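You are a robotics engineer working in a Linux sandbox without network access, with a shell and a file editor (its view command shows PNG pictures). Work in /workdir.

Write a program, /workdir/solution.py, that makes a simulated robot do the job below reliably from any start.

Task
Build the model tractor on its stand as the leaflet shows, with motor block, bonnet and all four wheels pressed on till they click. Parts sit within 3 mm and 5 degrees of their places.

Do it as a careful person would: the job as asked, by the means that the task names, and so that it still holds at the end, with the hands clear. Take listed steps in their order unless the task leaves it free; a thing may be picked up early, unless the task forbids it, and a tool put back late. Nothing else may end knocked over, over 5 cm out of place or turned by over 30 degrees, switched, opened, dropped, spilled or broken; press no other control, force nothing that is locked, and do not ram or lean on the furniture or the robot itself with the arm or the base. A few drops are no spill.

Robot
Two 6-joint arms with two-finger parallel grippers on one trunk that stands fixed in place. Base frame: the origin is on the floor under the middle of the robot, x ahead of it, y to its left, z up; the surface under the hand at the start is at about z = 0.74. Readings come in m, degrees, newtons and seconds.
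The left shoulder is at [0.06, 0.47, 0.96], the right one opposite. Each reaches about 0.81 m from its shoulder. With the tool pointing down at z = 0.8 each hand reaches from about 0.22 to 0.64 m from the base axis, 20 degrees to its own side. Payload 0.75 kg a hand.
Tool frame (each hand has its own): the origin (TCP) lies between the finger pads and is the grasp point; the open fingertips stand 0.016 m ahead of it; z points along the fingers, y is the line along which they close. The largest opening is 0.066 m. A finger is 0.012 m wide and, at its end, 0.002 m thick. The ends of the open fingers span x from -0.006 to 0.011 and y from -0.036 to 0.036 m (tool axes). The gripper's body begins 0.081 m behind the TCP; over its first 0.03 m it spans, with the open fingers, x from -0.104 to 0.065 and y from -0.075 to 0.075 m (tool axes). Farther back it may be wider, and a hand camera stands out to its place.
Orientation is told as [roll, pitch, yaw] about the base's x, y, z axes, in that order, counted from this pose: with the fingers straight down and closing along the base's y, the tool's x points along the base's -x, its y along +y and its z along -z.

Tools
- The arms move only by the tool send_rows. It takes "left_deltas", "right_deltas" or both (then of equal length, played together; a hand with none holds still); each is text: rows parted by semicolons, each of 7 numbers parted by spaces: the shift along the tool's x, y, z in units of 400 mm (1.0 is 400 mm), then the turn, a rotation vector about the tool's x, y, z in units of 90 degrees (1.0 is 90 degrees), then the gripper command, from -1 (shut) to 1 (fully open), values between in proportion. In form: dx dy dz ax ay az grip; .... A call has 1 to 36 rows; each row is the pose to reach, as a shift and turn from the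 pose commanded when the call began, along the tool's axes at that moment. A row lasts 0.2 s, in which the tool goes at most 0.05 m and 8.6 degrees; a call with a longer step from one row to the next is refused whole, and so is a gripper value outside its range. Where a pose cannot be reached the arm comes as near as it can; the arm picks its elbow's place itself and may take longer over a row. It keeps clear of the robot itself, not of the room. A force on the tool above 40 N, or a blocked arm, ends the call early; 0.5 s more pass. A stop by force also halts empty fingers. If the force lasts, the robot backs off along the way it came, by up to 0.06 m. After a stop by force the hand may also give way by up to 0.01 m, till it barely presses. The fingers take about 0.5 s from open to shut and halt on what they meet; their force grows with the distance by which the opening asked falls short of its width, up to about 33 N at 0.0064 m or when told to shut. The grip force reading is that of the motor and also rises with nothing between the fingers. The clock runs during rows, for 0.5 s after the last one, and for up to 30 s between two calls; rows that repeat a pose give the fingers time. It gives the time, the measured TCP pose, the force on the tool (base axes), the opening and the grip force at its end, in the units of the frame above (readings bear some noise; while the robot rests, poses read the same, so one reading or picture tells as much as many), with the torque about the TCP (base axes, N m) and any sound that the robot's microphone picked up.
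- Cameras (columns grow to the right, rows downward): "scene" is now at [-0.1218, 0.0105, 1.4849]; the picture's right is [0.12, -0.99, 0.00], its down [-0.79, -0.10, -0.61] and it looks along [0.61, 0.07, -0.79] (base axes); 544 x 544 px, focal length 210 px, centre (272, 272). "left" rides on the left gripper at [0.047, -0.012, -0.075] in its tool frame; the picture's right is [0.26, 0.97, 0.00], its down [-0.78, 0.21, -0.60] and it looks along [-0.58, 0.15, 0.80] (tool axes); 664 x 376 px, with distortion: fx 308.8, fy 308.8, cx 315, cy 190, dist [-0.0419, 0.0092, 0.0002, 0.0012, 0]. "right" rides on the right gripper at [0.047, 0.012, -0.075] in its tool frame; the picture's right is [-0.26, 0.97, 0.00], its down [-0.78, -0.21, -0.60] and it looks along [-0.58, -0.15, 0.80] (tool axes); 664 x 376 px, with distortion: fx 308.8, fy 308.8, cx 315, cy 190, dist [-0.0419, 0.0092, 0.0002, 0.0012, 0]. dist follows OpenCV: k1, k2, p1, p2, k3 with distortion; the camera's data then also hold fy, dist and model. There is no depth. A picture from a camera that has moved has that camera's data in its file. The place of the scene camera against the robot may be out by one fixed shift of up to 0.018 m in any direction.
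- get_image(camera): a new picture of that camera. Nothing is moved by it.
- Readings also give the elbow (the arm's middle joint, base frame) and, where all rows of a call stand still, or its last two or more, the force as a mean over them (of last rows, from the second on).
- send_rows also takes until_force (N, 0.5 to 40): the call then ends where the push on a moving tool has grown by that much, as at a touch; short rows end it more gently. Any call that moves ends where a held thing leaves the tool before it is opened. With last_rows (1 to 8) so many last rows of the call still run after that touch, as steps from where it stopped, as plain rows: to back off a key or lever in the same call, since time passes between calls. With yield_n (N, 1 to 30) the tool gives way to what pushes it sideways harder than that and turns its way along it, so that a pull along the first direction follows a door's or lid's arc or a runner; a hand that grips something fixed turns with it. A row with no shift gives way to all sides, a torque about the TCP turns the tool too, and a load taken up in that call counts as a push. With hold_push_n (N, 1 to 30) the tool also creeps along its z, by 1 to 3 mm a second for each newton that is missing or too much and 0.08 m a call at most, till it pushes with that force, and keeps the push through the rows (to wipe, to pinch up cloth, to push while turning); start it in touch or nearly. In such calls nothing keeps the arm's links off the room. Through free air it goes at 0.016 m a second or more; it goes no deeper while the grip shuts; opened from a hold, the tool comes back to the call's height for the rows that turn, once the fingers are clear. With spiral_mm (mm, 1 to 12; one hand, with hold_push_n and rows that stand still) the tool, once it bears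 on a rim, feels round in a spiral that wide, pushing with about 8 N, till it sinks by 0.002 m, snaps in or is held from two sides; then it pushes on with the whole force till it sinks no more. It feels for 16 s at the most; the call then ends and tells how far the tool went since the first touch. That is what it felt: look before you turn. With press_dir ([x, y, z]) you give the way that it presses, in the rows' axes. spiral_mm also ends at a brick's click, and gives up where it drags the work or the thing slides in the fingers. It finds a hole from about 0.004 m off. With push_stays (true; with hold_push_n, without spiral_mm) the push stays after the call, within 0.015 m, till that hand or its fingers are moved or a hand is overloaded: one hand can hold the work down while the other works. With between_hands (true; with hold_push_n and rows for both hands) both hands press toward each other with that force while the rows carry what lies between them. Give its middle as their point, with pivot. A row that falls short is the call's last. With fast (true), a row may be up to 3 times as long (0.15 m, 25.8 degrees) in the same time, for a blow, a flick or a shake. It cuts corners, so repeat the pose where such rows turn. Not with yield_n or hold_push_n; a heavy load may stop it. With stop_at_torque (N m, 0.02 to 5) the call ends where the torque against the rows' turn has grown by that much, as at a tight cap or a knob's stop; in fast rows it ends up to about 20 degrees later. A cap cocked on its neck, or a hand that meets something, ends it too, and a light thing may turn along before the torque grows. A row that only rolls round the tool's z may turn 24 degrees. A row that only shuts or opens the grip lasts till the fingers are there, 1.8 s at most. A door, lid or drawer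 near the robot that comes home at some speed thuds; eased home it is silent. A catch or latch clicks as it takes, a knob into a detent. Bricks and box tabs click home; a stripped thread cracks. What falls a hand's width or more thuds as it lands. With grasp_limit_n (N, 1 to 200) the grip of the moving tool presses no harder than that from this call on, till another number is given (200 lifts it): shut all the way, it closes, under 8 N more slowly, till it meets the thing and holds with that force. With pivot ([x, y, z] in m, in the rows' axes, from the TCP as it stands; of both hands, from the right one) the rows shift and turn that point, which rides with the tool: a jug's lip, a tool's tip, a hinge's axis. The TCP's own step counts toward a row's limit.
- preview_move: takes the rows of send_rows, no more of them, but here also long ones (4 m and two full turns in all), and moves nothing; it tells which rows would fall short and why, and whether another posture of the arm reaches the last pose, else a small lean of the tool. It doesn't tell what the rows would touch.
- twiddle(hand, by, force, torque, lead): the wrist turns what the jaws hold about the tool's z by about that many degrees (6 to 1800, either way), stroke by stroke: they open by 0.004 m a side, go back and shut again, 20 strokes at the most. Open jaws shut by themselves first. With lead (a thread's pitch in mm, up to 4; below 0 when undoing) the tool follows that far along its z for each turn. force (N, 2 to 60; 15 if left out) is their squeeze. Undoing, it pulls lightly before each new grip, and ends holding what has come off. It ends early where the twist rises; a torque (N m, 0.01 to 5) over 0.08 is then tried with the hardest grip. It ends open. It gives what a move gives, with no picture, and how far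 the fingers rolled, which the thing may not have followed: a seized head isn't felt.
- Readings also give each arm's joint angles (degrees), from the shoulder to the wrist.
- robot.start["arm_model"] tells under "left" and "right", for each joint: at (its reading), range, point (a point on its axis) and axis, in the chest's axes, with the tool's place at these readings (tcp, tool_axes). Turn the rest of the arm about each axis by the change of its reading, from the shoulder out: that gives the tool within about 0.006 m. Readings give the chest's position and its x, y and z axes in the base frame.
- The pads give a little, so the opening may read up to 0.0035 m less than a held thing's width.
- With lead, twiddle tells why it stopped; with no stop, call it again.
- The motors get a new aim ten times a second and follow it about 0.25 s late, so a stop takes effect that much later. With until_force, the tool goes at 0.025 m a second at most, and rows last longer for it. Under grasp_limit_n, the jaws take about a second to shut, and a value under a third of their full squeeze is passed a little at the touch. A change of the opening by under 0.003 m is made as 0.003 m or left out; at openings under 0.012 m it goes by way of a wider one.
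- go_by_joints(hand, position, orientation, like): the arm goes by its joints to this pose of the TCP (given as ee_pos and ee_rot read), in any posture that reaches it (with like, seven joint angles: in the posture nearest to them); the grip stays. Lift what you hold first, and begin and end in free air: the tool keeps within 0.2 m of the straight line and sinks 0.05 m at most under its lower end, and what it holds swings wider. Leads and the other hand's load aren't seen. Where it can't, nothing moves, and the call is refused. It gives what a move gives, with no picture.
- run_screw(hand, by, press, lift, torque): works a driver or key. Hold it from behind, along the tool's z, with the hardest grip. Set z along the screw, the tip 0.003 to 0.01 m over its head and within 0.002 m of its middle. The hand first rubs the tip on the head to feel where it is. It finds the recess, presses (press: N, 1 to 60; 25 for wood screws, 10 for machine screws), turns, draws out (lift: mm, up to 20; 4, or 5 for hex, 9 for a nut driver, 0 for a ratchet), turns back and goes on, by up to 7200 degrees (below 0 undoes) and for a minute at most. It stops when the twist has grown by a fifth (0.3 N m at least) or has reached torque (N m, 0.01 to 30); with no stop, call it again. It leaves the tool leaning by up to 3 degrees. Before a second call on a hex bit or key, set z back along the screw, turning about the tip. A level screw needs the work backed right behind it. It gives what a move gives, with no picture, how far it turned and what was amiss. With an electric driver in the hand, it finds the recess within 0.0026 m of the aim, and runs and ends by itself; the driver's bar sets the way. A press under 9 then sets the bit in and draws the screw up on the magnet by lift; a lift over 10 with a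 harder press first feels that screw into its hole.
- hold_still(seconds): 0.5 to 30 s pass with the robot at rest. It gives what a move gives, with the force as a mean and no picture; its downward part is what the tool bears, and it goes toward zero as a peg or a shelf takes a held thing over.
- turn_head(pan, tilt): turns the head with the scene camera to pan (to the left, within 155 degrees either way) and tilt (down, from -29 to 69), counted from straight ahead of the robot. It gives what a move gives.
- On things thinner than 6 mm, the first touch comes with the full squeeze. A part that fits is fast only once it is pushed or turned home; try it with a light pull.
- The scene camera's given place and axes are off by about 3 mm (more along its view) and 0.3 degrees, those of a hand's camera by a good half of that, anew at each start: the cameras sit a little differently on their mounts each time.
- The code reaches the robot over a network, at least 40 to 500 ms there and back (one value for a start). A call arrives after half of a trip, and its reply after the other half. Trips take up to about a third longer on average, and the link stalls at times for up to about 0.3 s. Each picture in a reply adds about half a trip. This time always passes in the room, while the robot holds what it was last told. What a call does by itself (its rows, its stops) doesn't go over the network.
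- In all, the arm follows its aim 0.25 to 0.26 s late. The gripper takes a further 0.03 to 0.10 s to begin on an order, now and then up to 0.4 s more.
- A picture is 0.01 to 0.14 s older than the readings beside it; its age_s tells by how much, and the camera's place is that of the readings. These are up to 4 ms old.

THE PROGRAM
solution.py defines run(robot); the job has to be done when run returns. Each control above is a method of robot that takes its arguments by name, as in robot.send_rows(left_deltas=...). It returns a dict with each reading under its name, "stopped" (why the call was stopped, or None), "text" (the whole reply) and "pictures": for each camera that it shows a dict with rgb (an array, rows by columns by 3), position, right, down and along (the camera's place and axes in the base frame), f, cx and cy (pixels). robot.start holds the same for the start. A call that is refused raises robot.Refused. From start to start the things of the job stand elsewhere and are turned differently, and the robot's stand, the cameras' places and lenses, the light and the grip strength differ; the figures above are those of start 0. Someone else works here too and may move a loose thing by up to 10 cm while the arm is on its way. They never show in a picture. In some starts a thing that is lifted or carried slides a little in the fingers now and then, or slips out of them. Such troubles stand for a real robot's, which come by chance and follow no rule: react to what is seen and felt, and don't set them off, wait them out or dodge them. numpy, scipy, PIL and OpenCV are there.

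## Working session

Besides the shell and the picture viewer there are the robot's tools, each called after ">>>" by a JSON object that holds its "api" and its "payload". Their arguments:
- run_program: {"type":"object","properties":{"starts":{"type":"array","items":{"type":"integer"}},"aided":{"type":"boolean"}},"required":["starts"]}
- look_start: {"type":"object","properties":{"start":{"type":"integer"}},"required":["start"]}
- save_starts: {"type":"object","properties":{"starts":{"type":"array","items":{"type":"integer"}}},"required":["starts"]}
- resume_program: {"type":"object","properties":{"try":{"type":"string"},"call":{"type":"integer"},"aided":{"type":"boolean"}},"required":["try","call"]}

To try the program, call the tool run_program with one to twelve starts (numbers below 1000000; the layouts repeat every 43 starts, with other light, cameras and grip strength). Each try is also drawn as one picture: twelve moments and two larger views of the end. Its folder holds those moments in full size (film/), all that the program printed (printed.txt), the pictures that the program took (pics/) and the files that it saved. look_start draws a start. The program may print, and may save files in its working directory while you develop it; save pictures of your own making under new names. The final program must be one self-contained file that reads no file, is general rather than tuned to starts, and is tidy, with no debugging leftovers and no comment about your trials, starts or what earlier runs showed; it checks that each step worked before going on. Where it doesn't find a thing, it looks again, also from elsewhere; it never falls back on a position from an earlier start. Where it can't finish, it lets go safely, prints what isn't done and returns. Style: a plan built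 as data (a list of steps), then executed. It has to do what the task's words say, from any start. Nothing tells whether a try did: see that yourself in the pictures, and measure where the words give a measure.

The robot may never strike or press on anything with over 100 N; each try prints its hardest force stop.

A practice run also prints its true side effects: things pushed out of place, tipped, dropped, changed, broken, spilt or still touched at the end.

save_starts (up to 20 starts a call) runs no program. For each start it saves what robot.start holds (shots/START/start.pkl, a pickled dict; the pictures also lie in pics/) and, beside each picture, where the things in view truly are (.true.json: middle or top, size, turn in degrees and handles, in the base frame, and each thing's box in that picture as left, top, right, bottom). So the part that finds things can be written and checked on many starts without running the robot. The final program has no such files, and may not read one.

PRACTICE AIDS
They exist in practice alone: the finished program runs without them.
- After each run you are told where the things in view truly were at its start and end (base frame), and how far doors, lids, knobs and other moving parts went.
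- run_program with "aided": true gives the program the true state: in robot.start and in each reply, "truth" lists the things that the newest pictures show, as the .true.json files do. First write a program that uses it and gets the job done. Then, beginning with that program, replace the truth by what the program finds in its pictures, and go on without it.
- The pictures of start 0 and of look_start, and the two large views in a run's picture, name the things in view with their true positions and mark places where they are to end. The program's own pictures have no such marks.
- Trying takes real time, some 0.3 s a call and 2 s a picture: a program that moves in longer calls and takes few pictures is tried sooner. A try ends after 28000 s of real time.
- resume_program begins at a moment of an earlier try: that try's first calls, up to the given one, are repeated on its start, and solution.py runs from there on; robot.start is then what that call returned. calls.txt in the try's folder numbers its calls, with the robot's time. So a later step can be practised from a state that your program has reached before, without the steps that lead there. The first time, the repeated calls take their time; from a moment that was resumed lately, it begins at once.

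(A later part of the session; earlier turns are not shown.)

```bash
cd /workdir && cat src/k_build.py src/l_plan.py
```

```text
# ---------------------------------------------------------------- building


class Fitting:
    """A held part at its place on the tractor. Heights count from that place, out along the pegs."""

    def __init__(self, bench, part, place):
        self.bench, self.rig, self.part, self.place = bench, bench.rig, part, place
        self.arm, self.helper = part.parent, bench.rig.other(part.parent)
        self.tip, self.clicks_before = part.kind.travel, bench.rig.clicks

    @property
    def where(self):
        return self.bench.chassis.pose @ self.place

    @property
    def way(self):
        return self.where[:3, 2]

    @property
    def offset(self):
        return inverse(self.where) @ self.part.pose

    @property
    def height(self):
        return self.offset[2, 3]

    @property
    def clicked(self):
        return self.rig.clicks > self.clicks_before

    def tool_at(self, height, aside=0.0):
        return self.where @ shift(*Z * height + aside) @ inverse(self.part.local)

    def watch(self):
        """Measures the part and the chassis from the hand that holds it. True if the chassis was seen."""
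        picture = self.rig.picture(self.arm)
        self.bench.watch_load(self.arm, picture)
        return self.bench.watch_chassis(self.arm, picture, self.part)

    def witness(self):
        """Measures both from the other hand; it looks at a wheel's inner face."""
        bench, point = self.bench, self.where[:3, 3] + self.way * 15
        azimuth = wrap(heading(swing(X, self.way)) - bearing(self.helper, point)) if self.part.kind in WHEELS else 0.0
        seen = False
        with suppress(Trouble):
            picture = bench.look(self.helper, point, 190, azimuth=azimuth, lean=27)
            self.part.loosen(spread(0.7, 0.7), self.part.level)
            seen = (bench.watch_chassis(self.helper, picture, self.part)
                    and bench.measure(self.helper, picture, self.part, others=[bench.chassis]))
        bench.park(self.helper)
        return seen

    def push(self, newtons, radius=0.0):
        """Pushes along the pegs, circling meanwhile round the present spot."""
        steps = circle(radius * np.linspace(0.3, 1.7, 17).clip(0, 1), 17, 2) @ self.where[:3, :3].T if radius else []
        self.bench.lean_on(self.arm, -self.way * newtons, self.part.local[:3, 3], steps)

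    def engage(self):
        """Lowers the part from just over the pegs and, if it lands on them, feels round. True if it has gone on."""
        for clearance in (18, 11, 4):
            self.bench.creep(self.arm, self.tool_at(self.tip + clearance))
        self.bench.move(self.arm, [self.tool_at(self.tip - 0.5)], 3.0)
        self.push(5)
        if self.height > self.tip - 3.5:
            self.bench.feel_round(self.arm, -self.way, self.part.local[:3, 3])
        self.bench.chassis.loosen(spread((1, 1, 0), (0, 0, 0.5)), self.bench.chassis.pose)
        return self.height <= self.tip - 3 and np.linalg.norm(self.offset[:2, 3]) < 6

    def slide_on(self):
        """True if the part has gone all the way down, or as far as its catch."""
        for newtons, radius in ((4, 0.0), (6, 1.5), (8, 2.5)):
            if not self.clicked and (newtons < 5 or self.height > 2.5):
                self.push(newtons, radius)
        self.relax()
        self.watch()
        return self.clicked or (self.height < (4.5 if self.part.kind.clicks else 2.5) and np.linalg.norm(self.offset[:2, 3]) < 4)

    def relax(self):
        self.bench.move(self.arm, [self.arm.pose], 4.0)

    def brace_poses(self):
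        """Where the other hand's shut fingertips can hold the stand's plate down, across from a wheel; the best first."""
        chassis, (x, y) = self.bench.chassis, self.place[:2, 3]
        tools, costs = [], []
        for along in (0, 25, -25, 50, -50, 75, -75):
            spot = apply(chassis.pose, (np.clip(x + along, -92, 92), -np.sign(y) * 52, 8))
            for turned in itertools.product(range(0, 360, 30), (0, 15, 30, 45), range(0, 360, 45)):
                tools.append(shift(*spot) @ pointing(*turned) @ shift(*-FINGERTIP))
                costs.append(0.3 * abs(along) + max(0, self.bench.ground.front + 10 - spot[0]))
        costs, space = costs + strain(self.helper, np.array(tools), 0.01), self.bench.space(None, self.arm)
        for index in np.argsort(costs)[:np.isfinite(costs).sum()]:
            lifted = moved(tools[index], Z * 10)
            if all(space.room(hand_model(0), lifted @ shift(z=-back)) > 7 for back in (0, 30, 70)):
                yield tools[index]

    @contextmanager
    def stand_held(self):
        """A wheel is pressed on from the side, so meanwhile the other hand keeps the stand from sliding."""
        bench, helper = self.bench, self.helper
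        self.rig.grip(helper, 0)
        for tool in itertools.islice(self.brace_poses(), 0, 40, 5):
            near = moved(tool, Z * 12) @ shift(z=-16)
            if bench.route(helper, near)[1] < 5:
                break
        else:
            yield
            return
        bench.travel(helper, near)
        bench.creep(helper, moved(tool, Z * 10))
        bench.move(helper, [moved(tool, -Z * 2)], 4.0)
        bench.drive(helper, [helper.orders_for([helper.joints])[-1] + helper.sag(self.way * 4 - Z * 18, FINGERTIP)], 6.0)
        try:
            bench.chassis.loosen(spread((1, 1, 0), (0, 0, 0.5)), bench.chassis.pose)
            self.watch()
            yield
        finally:
            bench.move(helper, [helper.pose, moved(tool, Z * 10), near], 8.0)

    def press_home(self):
        """Pushes harder and harder till the part clicks."""
        start = self.height
        for newtons in (9, 12, 15, 18, 21, 24, 27):
            if not self.clicked and self.height > start - 6:
                self.push(newtons)
        self.relax()
        return self.clicked

    def draw_back(self):
        """Takes the part straight off the pegs."""
        self.bench.move(self.arm, [moved(self.arm.pose, self.way * max(0, self.tip + 20 - self.height))], 5.0)
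        self.rig.resync(self.arm)
        self.arm.anchor()

    def attempt(self):
        """True if the part has been put on; otherwise it is over the pegs again. Wheels are pressed home later."""
        wheel = self.part.kind in WHEELS
        with self.stand_held() if wheel else nullcontext():
            done = self.engage() and self.slide_on() and (wheel or not self.part.kind.clicks or self.press_home())
            if not done:
                self.draw_back()
        self.part.caught = self.clicked
        return done

    def carry_out(self):
        self.bench.park(self.helper)
        self.bench.travel(self.arm, self.tool_at(self.tip + 25))
        for attempt in range(4):
            seen = self.watch()
            if attempt or not seen or self.part.kind is REAR_WHEEL:
                seen = self.witness() or seen
            if not seen:
                self.bench.refind_chassis([self.helper], park=False)
                self.bench.park(self.helper)
                self.watch()
            if self.attempt():
                return
        raise Trouble(f'the {self.part.kind.name} does not go on')


class Squeeze:
    """Both hands press a pair of wheels home, with shut fingertips on the hubs. Their pushes cancel, so the stand stays."""

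    def __init__(self, bench, wheels):
        self.bench, self.rig, self.wheels = bench, bench.rig, wheels

    def bearing_on(self, arm, wheel):
        """How an arm can best bear on a wheel's hub: the cost, the tool's pose on the chassis and the point of the touch."""
        chassis, space = self.bench.chassis.pose, self.bench.space(None)
        hub, out = apply(chassis @ wheel.place, Z * (2 * wheel.model.middle[2] + 1)), (chassis @ wheel.place)[:3, 2]
        ways = np.array(list(itertools.product(range(-45, 46, 15), (30, 40, 50, 60), range(0, 360, 45))))
        turns = [pointing(heading(swing(X, -out)) + aside, lean, roll) for aside, lean, roll in ways]
        points = [FINGERTIP + X * np.clip(-15 * out @ turned[:3, 0], -5, 5) for turned in turns]
        tools = np.array([shift(*hub) @ turned @ shift(*-point) for turned, point in zip(turns, points)])
        costs = strain(arm, tools, 0) + 0.4 * abs(ways[:, 0]) + abs(ways[:, 1] - 48) + 5 * abs(np.sin(np.radians(ways[:, 2])))
        for index in np.argsort(costs)[:np.isfinite(costs).sum()]:
            if all(space.room(hand_model(0), moved(tools[index], out * mm) @ shift(z=-back)) > least
                   for mm, back, least in ((5, 0, 3), (14, 0, 8), (22, 20, 8))):
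                return costs[index], inverse(chassis) @ tools[index], points[index]
        return np.inf, None, None

    def touch(self, arm, wheel, tool):
        """Brings the fingertips onto the hub."""
        def tool_at(mm):
            return self.bench.chassis.pose @ moved(tool, wheel.place[:3, 2] * mm)

        self.rig.grip(arm, 0)
        self.bench.travel(arm, tool_at(22) @ shift(z=-12))
        self.bench.watch_chassis(arm, self.rig.picture(arm))
        for mm in (15, 7):
            self.bench.creep(arm, tool_at(mm))
        self.bench.move(arm, [tool_at(-3)], 4.0)

    def press(self, pushes):
        """Pushes harder and harder till both wheels have clicked. pushes: for each arm its way and its point."""
        rests = {arm: arm.orders_for([arm.joints])[-1] for arm in pushes}
        sags = {arm: arm.sag(*push) for arm, push in pushes.items()}
        for newtons in range(6, 31, 3):
            before = self.rig.clicks
            stopped = self.rig.command_together({arm: rests[arm] + newtons * sags[arm] for arm in pushes})
            for wheel in [wheel for wheel in self.wheels if not wheel.caught][:self.rig.clicks - before]:
                wheel.caught = True
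            if stopped or all(wheel.caught for wheel in self.wheels):
                break
        self.rig.command_together({arm: rests[arm] - 4 * sags[arm] for arm in pushes})

    def carry_out(self):
        bench = self.bench
        options = [[(arm, wheel, *self.bearing_on(arm, wheel)) for arm, wheel in zip(bench.arms, wheels)]
                   for wheels in itertools.permutations(self.wheels)]
        sides = min(options, key=lambda sides: sum(side[2] for side in sides))
        if any(tool is None for _, _, _, tool, _ in sides):
            raise Trouble('the hands cannot reach both hubs')
        for arm, wheel, _, tool, _ in sides:
            self.touch(arm, wheel, tool)
        outs = {arm: (bench.chassis.pose @ wheel.place)[:3, 2] for arm, wheel, *_ in sides}
        self.press({arm: (-outs[arm], point) for arm, *_, point in sides})
        for arm, out in outs.items():
            bench.move(arm, [moved(arm.pose, out * 20) @ shift(z=-12)], 8.0)


class Builder(Handler):
    """The steps of the job."""

    def take_stock(self):
        for arm in self.arms:
            self.calibrate(arm)
        pictures = self.overview()
        for picture in pictures:
            self.ground.add(picture)
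        self.floor, self.far = self.ground.heights(), self.ground.front + 385
        self.survey(pictures)

    @staticmethod
    def beyond_plate(where, points):
        """How far points of the table lie outside the plate of a stand at this pose."""
        return (abs((points - where[:2, 3]) @ where[:2, :2]) - (105, 62)).max(-1)

    def stand_goal(self):
        """Where the stand should be: clear of the boards and the table's edge, with the awkward places in a hand's reach
        and the middle of the tractor in that of both."""
        stand, nearest = self.chassis, max(340.0, self.ground.front + 68)
        obstacles = np.vstack([CELLS[self.ground.boards], self.space(stand).points[:, :2]])
        awkward = [[shift(90, 0, 80) @ pointing(0, 8, roll) for roll in (0, 180)],
                   *([shift(-61, 27 * side, 90) @ pointing(90 * side, 15) @ shift(*-FINGERTIP)] for side in SIDES)]
        middle = np.array([shift(25, 0, 130) @ pointing(0, lean, roll) for lean in (-15, 0, 15) for roll in (0, 180)])

        def clearance(where):
            return self.beyond_plate(where, obstacles).min(initial=20)

        def cost(step):
            where = moved(stand.pose, step)
            spares = [max(arm.spare(where @ np.array(tools)).max() for arm in self.arms) for tools in awkward]
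            room = min(clearance(moved(stand.pose, step * share)) for share in (0.25, 0.5, 0.75, 1))
            return (sum(1.5 * max(0, 17 - spare) for spare in spares) + 0.3 * max(0, self.ground.front + 85 - where[0, 3])
                    + sum(np.clip(12 - arm.spare(where @ middle).max(), 0, 25) for arm in self.arms)
                    + 0.2 * abs(where[0, 3] - 352) + 0.15 * abs(where[1, 3]) + 0.05 * abs(step[1])
                    + 3 * max(0, min(6, clearance(stand.pose)) - room) + 10 * step.any())

        steps = itertools.product(np.minimum(0, nearest + np.arange(0, 25, 6) - stand.pose[0, 3]), range(-80, 81, 10), [0])
        return moved(stand.pose, min(np.array([(0, 0, 0), *steps]), key=cost))

    def draw_stand(self):
        """Slides the stand over the table to where the hands can work on all of the tractor."""
        stand, goal = self.chassis, self.stand_goal()
        step = (goal - stand.pose)[:3, 3]
        if not step.any():
            return
        planner = self.planner(stand, goal)
        hold = planner.first_pick(stand.pose)
        if hold.arm is None:
            raise Trouble('there is no way to take hold of the stand')
        arm, newtons = hold.arm, 6.0
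        self.ground.clear(self.beyond_plate(stand.pose, CELLS) < 8)
        self.pick(stand, hold)
        for _ in range(30):
            left = (goal - stand.pose)[:3, 3] @ unit(step)
            if left < 6:
                break
            aim = moved(goal @ inverse(stand.local), -unit(step) * max(0.4 * left, left - 22))
            self.drive(arm, [arm.orders_for([arm.angles(aim)])[-1] + arm.sag(unit(step) * newtons + Z * 4, FINGERTIP)], 8.0)
            newtons = np.clip(newtons + 0.25 * (aim - arm.pose)[:3, 3] @ unit(step), 0, 18)
        self.move(arm, [arm.pose], 5.0)
        self.let_go(arm, stand)
        self.refind_chassis(self.arms)
        if apart(stand.pose, goal)[0] > 30:
            raise Trouble('the stand did not follow the hand')

    def watch_chassis(self, arm, picture, *in_front):
        self.chassis.loosen(spread((0.2, 0.2, 0), (0, 0, 0.1)), self.chassis.pose)
        return self.measure(arm, picture.without(in_front), self.chassis, spans=(10, 6, 4, 3, 2, 2))

    def mount(self, part, place):
        """Notes that a part is on its place, or with None that it is not."""
        part.place = place
        fitted = [solid.at(part.place) for part in self.parts if part.place is not None for solid in part.model.solids]
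        self.chassis.model = Model(CHASSIS.model.solids + fitted)

    def pictures_of(self, point, arm):
        """Pictures of a point on the tractor, one after the other, at first from where this hand is."""
        if arm:
            yield arm, self.rig.picture(arm)
        nearer = self.nearer_arm(point)
        for arm, roll in ((nearer, 0), (self.rig.other(nearer), 0), (nearer, 90 * nearer.side)):
            self.park(self.rig.other(arm))
            yield arm, self.look(arm, point, 165, lean=12, roll=roll)

    def sits(self, part, place, arm=None):
        """Whether pictures show a part on its place. If not, the part is left with the pose that they show."""
        shifts = [shift(z=4), shift(z=8)] + [turn(Z, 180)] * (part.kind.turns == 1)
        astray, slack = 0, 6.0 if part.kind in WHEELS else 2.5
        for arm, picture in self.pictures_of(apply(self.chassis.pose @ place, part.model.middle), arm):
            where = self.chassis.pose @ place
            part.restart(self.chassis, place, spread((0.5, 0.5, 1.5), 1.5), where)
            if self.watch_chassis(arm, picture, part) and self.measure(
                    arm, picture, part, [where @ step for step in shifts], least=0.2, others=[self.chassis]):
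                offset = inverse(place) @ part.local
                if (np.linalg.norm(offset[:3, 3]) < slack and angle(offset[:3, 2], Z) < 2 * slack
                        and part.kind.alike(offset, np.eye(4), 30)):
                    return True
                astray += 1
                if astray == 2:
                    return False
        part.hand_to(None)
        return False

    def put_on(self, part, place):
        """Puts a loose part on its place, and gives that place as the part has been turned."""
        hold = self.fetch(part, place)
        place = inverse(self.chassis.pose) @ hold.where
        try:
            Fitting(self, part, place).carry_out()
        except Trouble:
            if part.parent is hold.arm:
                part.shunned.append(hold.grasp)
            elif np.linalg.norm((part.pose - hold.where)[:2, 3]) < 15:
                self.sits(part, place)
            raise
        self.let_go(hold.arm, part)
        if not part.caught and not self.sits(part, place, hold.arm):
            raise Trouble(f'the {part.kind.name} does not sit on its place')
        return place

    def fit(self, kind, place):
        """Takes the nearest loose part of this kind and puts it on its place."""
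        part = min((part for part in self.parts if part.kind is kind and part.place is None),
                   key=lambda part: np.linalg.norm(part.middle - apply(self.chassis.pose, place[:3, 3])))
        try:
            self.mount(part, self.put_on(part, place))
        except Trouble:
            part.failures += 1
            with suppress(Trouble):
                if part.parent in self.arms:
                    self.set_aside(part, self.planner(part, self.chassis.pose @ place))
            raise

    def press_wheels(self, kind):
        """Presses the pair of wheels of this kind home."""
        wheels = [part for part in self.parts if part.kind is kind]
        if not all(wheel.caught for wheel in wheels):
            Squeeze(self, wheels).carry_out()
            self.refind_chassis(self.arms[:1])
        if not all(wheel.caught for wheel in wheels):
            raise Trouble('not both wheels have clicked')

    def check_all(self):
        """Looks once more at each part that is not held by a catch, and puts it back if it has come off."""
        for part in self.parts:
            place = part.place
            if not part.kind.clicks:
                self.mount(part, None)
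                if self.sits(part, place):
                    self.mount(part, place)
                else:
                    self.fit(part.kind, place)

    def recover(self):
        """Frees the hands after trouble, and makes sure of the chassis."""
        for arm in self.arms:
            part = self.load(arm)
            if part is self.chassis:
                self.let_go(arm, part)
            elif part:
                self.put(part, part.source)
            self.back_off(arm)
        if self.chassis.found:
            self.refind_chassis([self.nearer_arm(self.chassis.middle)])

    def carry_out(self, step):
        """True if the step was done, in however many attempts."""
        for _ in range(ATTEMPTS):
            try:
                step.action(self, *step.details)
                return True
            except Trouble as trouble:
                print(f'{step.name}: {trouble}')
                with suppress(Trouble):
                    self.recover()
        return False

    def withdraw(self):
        for arm in self.arms:
            with suppress(Trouble):
                self.park(arm)


# ---------------------------------------------------------------- the plan

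ATTEMPTS = 5


@dataclass
class Step:
    name: str
    action: callable
    details: tuple = ()


def fit(kind, place, side=''):
    """The step that puts one part on its place, which is given in the tractor's axes."""
    return Step(f'fit the {side}{kind.name}', Builder.fit, (kind, place))


ON_DASH, ON_BONNET = shift(-20.0, 0, 80.2), shift(32.4, 0, 96.0)

PLAN = [
    Step('find the chassis and the parts', Builder.take_stock),
    Step('draw the stand within reach', Builder.draw_stand),
    fit(MOTOR, shift(23.0, 0, 66.0)),
    fit(GRILLE, shift(64.3, 0, 66.0)),
    fit(DASH, ON_DASH),
    fit(BONNET, ON_BONNET),
    fit(REAR_WHEEL, shift(-61.0, 38.0, 66.0) @ turn(X, -90), 'left '),
    fit(REAR_WHEEL, shift(-61.0, -38.0, 66.0) @ turn(X, 90), 'right '),
    Step('press the rear wheels home', Builder.press_wheels, (REAR_WHEEL,)),
    fit(FRONT_WHEEL, shift(58.3, 36.0, 48.0) @ turn(X, -90), 'left '),
    fit(FRONT_WHEEL, shift(58.3, -36.0, 48.0) @ turn(X, 90), 'right '),
    Step('press the front wheels home', Builder.press_wheels, (FRONT_WHEEL,)),
    fit(BALLAST, shift(87.7, 0, 56.0)),
    fit(SEAT, shift(-60.6, 0, 80.2)),
    fit(MUDGUARD, shift(-61.0, 24.5, 80.2), 'left '),
    fit(MUDGUARD, shift(-61.0, -24.5, 80.2) @ turn(Z, 180), 'right '),
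    fit(ROLL_BAR, shift(-86.3, 0, 80.2)),
    fit(STEERING_WHEEL, ON_DASH @ COLUMN),
    fit(AIR_CLEANER, ON_BONNET @ shift(-15.8, -4.8, 14)),
    fit(EXHAUST, ON_BONNET @ shift(18.7, 4.8, 14)),
    Step('check the whole tractor', Builder.check_all),
]


def run(robot):
    builder = Builder(robot, [step.details[0] for step in PLAN if step.action is Builder.fit])
    undone = list(itertools.dropwhile(builder.carry_out, PLAN))
    builder.withdraw()
    print('Not done: ' + ', '.join(step.name for step in undone) if undone else 'The tractor is built.')
```

```bash
cd /workdir && cat src/f_kit.py src/h_search.py
```

```text
# ---------------------------------------------------------------- the parts and how they can be held


FINGERTIP = np.array([3.0, 0, 16.4])
PAD = FINGERTIP - list(itertools.product((-3, 0, 3), [0], range(3, 13)))


@dataclass
class Grip:
    """Two faces of a part that the fingers can take, and how much is to be said against them.
    A grip that is not fit for building serves only to turn the part over. step: the degrees between its directions."""
    middle: tuple
    axis: np.ndarray
    width: float
    cost: float = 0.0
    builds: bool = True
    step: int = 15


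@dataclass(eq=False)
class Grasp:
    """A grip from one direction: tool is the tool's pose in the part's axes."""
    tool: np.ndarray
    width: float
    cost: float
    builds: bool


@dataclass(eq=False)
class Kind:
    """turns: how many turns about its z leave the part looking the same. travel: how far it goes onto its pegs.
    contrast: how well its edges show against a board."""
    name: str
    model: Model
    grips: list
    turns: int = 1
    travel: float = 8.0
    clicks: bool = False
    contrast: float = 1.0

    @cached_property
    def likenesses(self):
        return np.array([turn(Z, 360 * count / self.turns) for count in range(self.turns)])

    @cached_property
    def grasps(self):
        grasps, shell = [], self.model.shell
        directions = [(grip, degrees) for grip in self.grips for degrees in range(0, 360, grip.step)]
        for (grip, degrees), side, (depth, shallow) in itertools.product(directions, SIDES, ((5.0, 0), (0.0, 5), (-5.0, 15))):
            middle, axis, width = grip.middle, grip.axis, grip.width
            along = apply(turn(axis, degrees), X if axis is Z else Z)
            tool = pose(np.array([np.cross(side * axis, along), side * axis, along]).T, middle) @ shift(*Z * depth - FINGERTIP)
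            if max(self.model.distance(apply(tool, PAD + Y * pad * width / 2)).min() for pad in SIDES) > 2.3:
                continue
            body, closed, opened = apply(inverse(tool), shell), hand_model(width), hand_model(min(WIDEST, width + 8))
            if all(closed.distance(body + X * aside).min() > -1.2 for aside in (2, -2)) and all(
                    opened.distance(body + Z * back).min() > 1.5 for back in (10, 22)):
                grasps.append(Grasp(tool, width, grip.cost + shallow, grip.builds))
        return grasps

    @cached_property
    def tools(self):
        return np.array([grasp.tool for grasp in self.grasps])

    @lru_cache(maxsize=None)
    def clearances(self, up):
        """For each likeness and grasp, how far the hand stays above the table when the part lies this way up."""
        ups = np.einsum('i,lij,gjk->lgk', up, self.likenesses[:, :3, :3], self.tools[:, :3])
        lowest = [(ups[:, index, :3] @ hand_model(min(WIDEST, grasp.width + 8)).extremes.T).min(1)
                  for index, grasp in enumerate(self.grasps)]
        return np.where(ups[..., 2] < -0.3, np.transpose(lowest) + ups[..., 3] - (self.model.extremes @ up).min(), -np.inf)

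    @cached_property
    def sockets(self):
        return [middle for solid, middle in zip(self.model.solids, self.model.middles) if middle[2] < 0 and solid.colour == 'black']

    @cached_property
    def centre_of_mass(self):
        axes = [np.linspace(low, high, 25) for low, high in zip(self.model.extremes.min(0), self.model.extremes.max(0))]
        grid = np.array(np.meshgrid(*axes)).reshape(3, -1).T
        return grid[self.model.distance(grid) < 0].mean(0)

    @cached_property
    def rests(self):
        """The turns in which the part can lie on a table, each with the angle by which it may be tipped."""
        ways = unit(np.array([[np.cos(t), np.sin(t)] for t in np.radians(np.arange(0, 360, 5))]))
        rests = []
        for down in np.vstack([np.eye(3), -np.eye(3), self.model.hull.equations[:, :3]]):
            lying = swing(down, -Z)
            points = apply(lying, self.model.extremes - self.centre_of_mass)
            rise = points[:, 2] - points[:, 2].min()
            margin = (points[rise < 0.4, :2] @ ways.T).max(0).min()
            rests.append((lying, np.degrees(np.arctan2(margin, -points[:, 2].min()))))
        distinct = []
        for lying, tipping in sorted(rests, key=lambda rest: -rest[1] - 3 * (abs(rest[0][2, :3]).max() > 0.9999)):
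            if tipping > 4.5 and all(angle(lying[2, :3], (known @ like)[2, :3]) > 25
                                   for known, _ in distinct for like in self.likenesses):
                distinct.append((lying, tipping))
        return distinct

    @cached_property
    def flips(self):
        """The turns about its middle after which the part fills much the same space and may be mistaken for itself."""
        body = self.model.shell[::5]
        turns = [shift(*self.centre_of_mass) @ pose(turned) @ shift(*-self.centre_of_mass)
                 for turned in Rotation.create_group('O').as_matrix()]
        return self.unlike([flip for flip in turns if np.mean(self.model.distance(apply(flip, body)) > 3) < 0.25], 10)

    def alike(self, where, others, degrees):
        """Whether the part at this pose is turned much as at another one, or at one of several."""
        traces = np.einsum('aij,bij->ab', (where @ self.likenesses)[:, :3, :3], np.reshape(others, (-1, 4, 4))[:, :3, :3])
        return traces.max(initial=-1) >= 1 + 2 * np.cos(np.radians(degrees))

    def unlike(self, poses, degrees):
        """Leaves out each pose that is turned like an earlier one."""
        kept = []
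        for where in poses:
            if not self.alike(where, kept, degrees):
                kept.append(where)
        return kept

    def standing(self, turned, x, y, floor):
        """The pose with that turn in which the part's middle is over x, y and it touches the floor."""
        middle = apply(turned, self.model.middle)
        return shift(x - middle[0], y - middle[1], floor - apply(turned, self.model.extremes)[:, 2].min()) @ turned


ROUND = 24

CHASSIS = Kind('chassis', Model(chassis()), [Grip((-19, 0, 72), Y, 30), Grip((14, 0, 60), Y, 26)])
MOTOR = Kind('motor block', Model(motor()), [Grip((2, 0, 15), Y, 27), Grip((0, 0, 14), X, 58, 15, False),
                                             Grip((0, 0, 15), Z, 30, 0, False)], clicks=True)
GRILLE = Kind('grille', Model(grille()), [Grip((-6.5, 0, 22), Y, 30), Grip((-4, 0, 12), Y, 30, 5), Grip((-3, 0, 27), Y, 30, 20),
                                          Grip((0, 0, 15), X, 16, 0, False), Grip((0, 0, 15), Z, 30, 0, False)], contrast=0.7)
DASH = Kind('dash', Model(dash()), [Grip((0, 0, 19), Y, 30), Grip((0, 0, 18), X, 20, 3)])
BONNET = Kind('bonnet', Model(bonnet()), [Grip((-5, 0, 7), Y, 33), Grip((0, 0, 7), Z, 14, 0, False)], clicks=True)
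REAR_WHEEL = Kind('rear wheel', Model(rear_wheel()), [Grip((29, 0, 10.5), Z, 21)], ROUND, 16.5, True)
FRONT_WHEEL = Kind('front wheel', Model(front_wheel()), [Grip((0, 0, 6.5), Y, 48), Grip((14, 0, 6.5), Z, 13, 10)], ROUND, 9.6, True)
BALLAST = Kind('ballast', Model(ballast()), [Grip((0, 0, 11), Y, 34), Grip((4, 0, 11), Y, 34, 6), Grip((0, 0, 11), X, 18),
                                             Grip((0, 0, 9), Z, 18, 0, False)], 2)
SEAT = Kind('seat', Model(seat()), [Grip((-2, 0, 16), Y, 30), Grip((0, 0, 14), X, 27, 20)])
MUDGUARD = Kind('mudguard', Model(mudguard()), [Grip((0, -0.5, 10), X, 28, step=5), Grip((0, 16, 26), X, 56, 90),
                                                Grip((0, 16, 30), Y, 18, 70)])
ROLL_BAR = Kind('roll bar', Model(roll_bar()), [Grip((0, 0, 58), Y, 49, 15), Grip((0, 0, 29), Y, 38, 5), Grip((0, 0, 6), Y, 38),
                                                Grip((0, 0, 6), X, 10)], 2)
STEERING_WHEEL = Kind('steering wheel', Model(steering_wheel()), [Grip((0, 0, 15), Y, 33)], ROUND)
AIR_CLEANER = Kind('air cleaner', Model(air_cleaner()), [Grip((0, 0, 17), Y, 16)], ROUND)
EXHAUST = Kind('exhaust', Model(exhaust()), [Grip((0, 0, 20), Y, 12)], ROUND)
WHEELS = REAR_WHEEL, FRONT_WHEEL
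EASIEST_FIRST = [REAR_WHEEL, FRONT_WHEEL, BONNET, MUDGUARD, DASH, BALLAST, AIR_CLEANER, SEAT, MOTOR, ROLL_BAR, STEERING_WHEEL,
                 GRILLE, EXHAUST]


class Thing(Frame):
    """The chassis or one part. place: where on the chassis it has been fitted. caught: whether it has clicked.
    source: where it was picked up. shunned: the grasps with which it could not be fitted."""

    def __init__(self, belief, kind):
        super().__init__(belief, None, np.eye(4), spread(1, 1))
        self.kind, self.model, self.found, self.caught = kind, kind.model, False, False
        self.place = self.source = self.taken_by = None
        self.held_gap, self.failures, self.shunned = 0.0, 0, []

    @property
    def middle(self):
        return apply(self.pose, self.model.middle)

    @property
    def on_edge(self):
        return self.kind in WHEELS and abs(self.pose[2, 2]) < 0.2

    @property
    def grasp(self):
        """How the hand holds the thing at present."""
        return replace(self.taken_by, tool=inverse(self.local))

    @property
    def level(self):
        """The base's axes at the thing's middle."""
        return shift(*self.middle)


# ---------------------------------------------------------------- finding the parts


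def from_above(picture, height):
    """The pixel of each cell of the table at this height, and which cells the picture shows."""
    points = apply(inverse(picture.pose), np.dstack([CELLS, np.full(CELLS.shape[:2], height)]))
    pixels = picture.project(points)
    distance = np.linalg.norm(points, axis=2)
    shown = picture.shows(pixels, distance + 150) & (points[..., 2] > 0.6 * distance) & (distance < 450)
    shown &= picture.pose[2, 3] - height > 0.5 * distance
    return np.where(shown[..., None], pixels, 0).astype(np.float32), shown


def blurred(image, sigma):
    return cv2.GaussianBlur(image.astype(np.float32), (0, 0), sigma)


def corner_strength(picture):
    """High where sharp edges of several directions lie close together, as on a part and not on a shadow or a rim."""
    field = edge_field(np.log(picture.rgb + 40), 0.2) * cv2.erode(np.isinf(picture.blocked).astype(np.float32), np.ones((7, 7)))[..., None]
    strength = np.linalg.norm(field, axis=2)
    return blurred(strength ** 2, 9) - np.linalg.norm(blurred(field * strength[..., None], 9), axis=2)


class Ground:
    """The table from above: where it is bare, where the boards lie, and where a part may be set down."""

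    def __init__(self):
        self.seen, self.bare, self.wood, self.plain = np.zeros((4, *CELLS.shape[:2]), np.float32)

    def add(self, picture):
        pixels, shown = from_above(picture, (TABLE + BOARD) / 2)
        tones = picture.tones(picture.sample(pixels))
        bare, wood = (likeness(cv2.blur(tones, (2, 2)), COLOUR_NAMES.index(name)) > 0.12 for name in ('table', 'wood'))
        even = abs(tones[..., 0] - cv2.medianBlur(tones[..., 0], 5)) < 0.1
        for tally, cells in ((self.seen, True), (self.bare, bare), (self.wood, wood), (self.plain, (bare | wood) & even)):
            tally += shown & cells

    def clear(self, cells):
        """Notes that these cells are bare."""
        self.seen[cells] = self.bare[cells] = self.plain[cells] = 1

    def most(self, tally, share=0.5):
        return (tally > share * self.seen).astype(np.uint8)

    @property
    def front(self):
        """The x of the table's near edge."""
        share = (self.bare + self.wood).sum(1) / (self.seen.sum(1) + 30)
        return CELLS[np.argmax(np.convolve(share > 0.5, np.ones(5))[4:] == 5), 0, 0] + CELL

    @property
    def boards(self):
        """The cells that the boards cover, with their rims."""
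        wood = cv2.morphologyEx(self.most(self.wood), cv2.MORPH_OPEN, np.ones((7, 7)))
        outlines = cv2.findContours(wood, cv2.RETR_EXTERNAL, cv2.CHAIN_APPROX_SIMPLE)[0]
        boards = np.zeros_like(wood)
        for outline in sorted(outlines, key=cv2.contourArea)[-2:]:
            cv2.fillConvexPoly(boards, np.rint(cv2.boxPoints(cv2.minAreaRect(outline))).astype(np.int32), 1)
        return cv2.dilate(boards, None) > 0

    def heights(self):
        """How low a hand may go over each cell. It stays high over the far corners, which are no part of the job."""
        boards = self.boards
        across = CELLS[0, boards.any(0), 1]
        outside = (CELLS[..., 1] > across.max(initial=300) + 20) | (CELLS[..., 1] < across.min(initial=-300) - 60)
        return np.where(outside & (CELLS[..., 0] > self.front + 255), TABLE + 100, np.where(boards, BOARD, TABLE))

    def level_room(self):
        """For each cell, how far the plain ground of one height reaches round it."""
        plain = self.most(self.plain, 0.6) & (CELLS[..., 0] > self.front) & (self.heights() < TABLE + 50)
        boards = self.boards
        levels = (~boards, cv2.erode(boards.astype(np.uint8), np.ones((7, 7))))
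        return sum(cv2.distanceTransform(plain & level, cv2.DIST_L2, 5) for level in levels) * CELL


def candidates(pictures, kind, front, count):
    """Places on the table where a small thing with the colours of this kind shows in all views, the likeliest first."""
    colour, corners, seen = np.zeros((3, *CELLS.shape[:2]), np.float32)
    for picture in pictures:
        pixels, shown = from_above(picture, BOARD + 8)
        shown &= CELLS[..., 0] > front
        colour[shown] += colour_evidence(picture.tones(picture.sample(pixels)[shown]))[:, kind.model.main_colour].clip(0)
        corners += np.sqrt(cv2.remap(corner_strength(picture), pixels, None, cv2.INTER_LINEAR).clip(0)) * shown
        seen += shown
    colour, corners = (blurred(tally / (seen + 0.3), 2.5) for tally in (colour, corners))
    colour, corners = ((tally - blurred(tally, 12)).clip(0) for tally in (colour, corners))
    strength = corners * (colour + 0.05) * np.interp(CELLS[..., 0], front + np.array([370, 440]), (1, 0))
    peaks = np.argwhere((strength == cv2.dilate(strength, np.ones((15, 15)))) & (strength > 1e-4))
    return [np.r_[CELLS[tuple(peak)], BOARD + 8] for peak in sorted(peaks, key=lambda peak: -strength[tuple(peak)])[:count]]


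def best_views(pictures, point, reach, count):
    """The pictures that show most of a ball round the point, from nearest."""
    ball = point + reach * unit(np.array(list(itertools.product((-1, 0, 1), (-1, 0, 1), (0, 1))), float))

    def worth(picture):
        seen = apply(inverse(picture.pose), ball)
        distance = np.linalg.norm(point - picture.pose[:3, 3])
        return (picture.shows(picture.project(seen), distance + 150) & (seen[:, 2] > 0)).mean() ** 3 * 250 / distance

    return [picture for picture in sorted(pictures, key=worth)[::-1][:count] if worth(picture) > 0.08]


def socket_evidence(picture, kind, where):
    """From -1 to 1: whether the sockets that should face the camera show as dark spots."""
    facing = -unit(apply(inverse(where), picture.pose[:3, 3]))[2]
    if facing < 0.3 or not kind.sockets:
        return 0.0

    def brightness(points, percentile):
        return np.percentile(picture.sample(picture.pixels_of(apply(where, points))[None]).mean(2), percentile) + 10

    contrasts = [np.log(brightness(middle + circle(5.5, 16), 50) / brightness(middle + circle(1.3, 8), 30))
                 for middle in kind.sockets]
    return facing * np.clip(np.mean(contrasts) / 0.3 - 1, -1, 1)


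@dataclass
class Sighting:
    """A pose that may explain some pictures, and the share of its edges that they show."""
    score: float
    pose: np.ndarray
    support: float = 0.0


def ranked(sightings):
    return sorted(sightings, key=lambda sighting: -sighting.score)


class Search:
    """Seeks how a part of one kind lies near a point, in the two pictures that show that place best."""

    def __init__(self, pictures, kind, point):
        self.kind, self.model, self.point = kind, kind.model, point
        self.pictures = best_views(pictures, point, self.model.reach, 2)
        self.windows = [Window(picture, apply(inverse(picture.pose), point), 1.3 * self.model.reach + 25,
                               max(1.4, self.model.reach / 15)) for picture in self.pictures]

    def slid(self, where):
        """Slides a pose to its best place in each picture, and puts it where those lines of sight meet."""
        middle = apply(where, self.model.middle)
        lowest = apply(where, self.model.extremes)[:, 2].min()
        weight, pull, scores = np.outer(Z, Z) * 0.08, Z * 0.08 * (middle[2] - lowest + BOARD - 4), []
        for picture, window in zip(self.pictures, self.windows):
            score, in_camera = window.match(self.model, inverse(picture.pose) @ where)
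            sight = picture.pose[:3, :3] @ unit(apply(in_camera, self.model.middle))
            across = np.eye(3) - np.outer(sight, sight)
            weight, pull, scores = weight + across, pull + across @ picture.pose[:3, 3], scores + [score]
        return Sighting(np.mean(scores), moved(where, np.linalg.solve(weight, pull) - middle))

    def climbed(self, sighting):
        sighting = self.slid(sighting.pose)
        for degrees, axis in itertools.product((18, 11, 6), np.eye(3)):
            middle = shift(*apply(sighting.pose, self.model.middle))
            turned = [middle @ turn(axis, side * degrees) @ inverse(middle) @ sighting.pose for side in SIDES]
            sighting = ranked([sighting, *map(self.slid, turned)])[0]
        return sighting

    def polished(self, where):
        """Fits a pose to the edges, and tells how well it then explains the pictures."""
        model, (main, *rest) = self.model, self.pictures
        loose, slack = (adjoint(shift(*model.middle)) @ spread(*by) @ adjoint(shift(*model.middle)).T for by in ((5, 12), (1, 1)))
        where = main.pose @ fit_edges(main, model, inverse(main.pose) @ where, loose, (8, 6, 5, 4, 3), more_pictures=rest).in_camera
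        fits = [fit_edges(picture, model, inverse(picture.pose) @ where, slack, (3, 2)) for picture in self.pictures]
        scores = [Window(picture, apply(fit.in_camera, model.middle), model.reach + 5, max(0.8, model.reach / 30))
                  .match(model, fit.in_camera, slide=False)[0] for picture, fit in zip(self.pictures, fits)]
        support = sum(fit.support * fit.edges for fit in fits) / max(1, sum(fit.edges for fit in fits))
        sockets = sum(socket_evidence(picture, self.kind, picture.pose @ fit.in_camera) for picture, fit in zip(self.pictures, fits))
        upright = 1.1 if where[2, 2] > 0.85 else 1.0
        return Sighting(np.mean(scores) * (0.3 + support) * upright * (1 + 0.2 * sockets), where, support)

    def guesses(self, count):
        """The best few of the poses in which the part can rest, turned all ways."""
        turns = [turn(Z, yaw) @ lying for lying, _ in self.kind.rests for yaw in range(0, 360, 20)] if self.pictures else []
        tries = ranked(self.slid(self.kind.standing(turned, *self.point[:2], BOARD)) for turned in self.kind.unlike(turns, 10))
        distinct = self.kind.unlike([guess.pose for guess in tries], 35)[:count]
        return [guess for guess in tries if any(guess.pose is where for where in distinct)]

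    def refined(self, guesses):
        climbs = ranked(map(self.climbed, guesses))
        return ranked(self.polished(guess.pose) for guess in climbs[:3] + guesses)[0]

    def right_way_round(self, sighting):
        """Compares all the ways in which the part could fill much the same space. The best comes first."""
        for _ in range(3):
            ways = ranked([sighting] + [self.polished(sighting.pose @ flip) for flip in self.kind.flips])
            if ways[0].score < 1.05 * sighting.score:
                break
            sighting = ways[0]
        distinct = self.kind.unlike([way.pose for way in ways], 30)
        return [way for way in ways if any(way.pose is where for where in distinct)]
```

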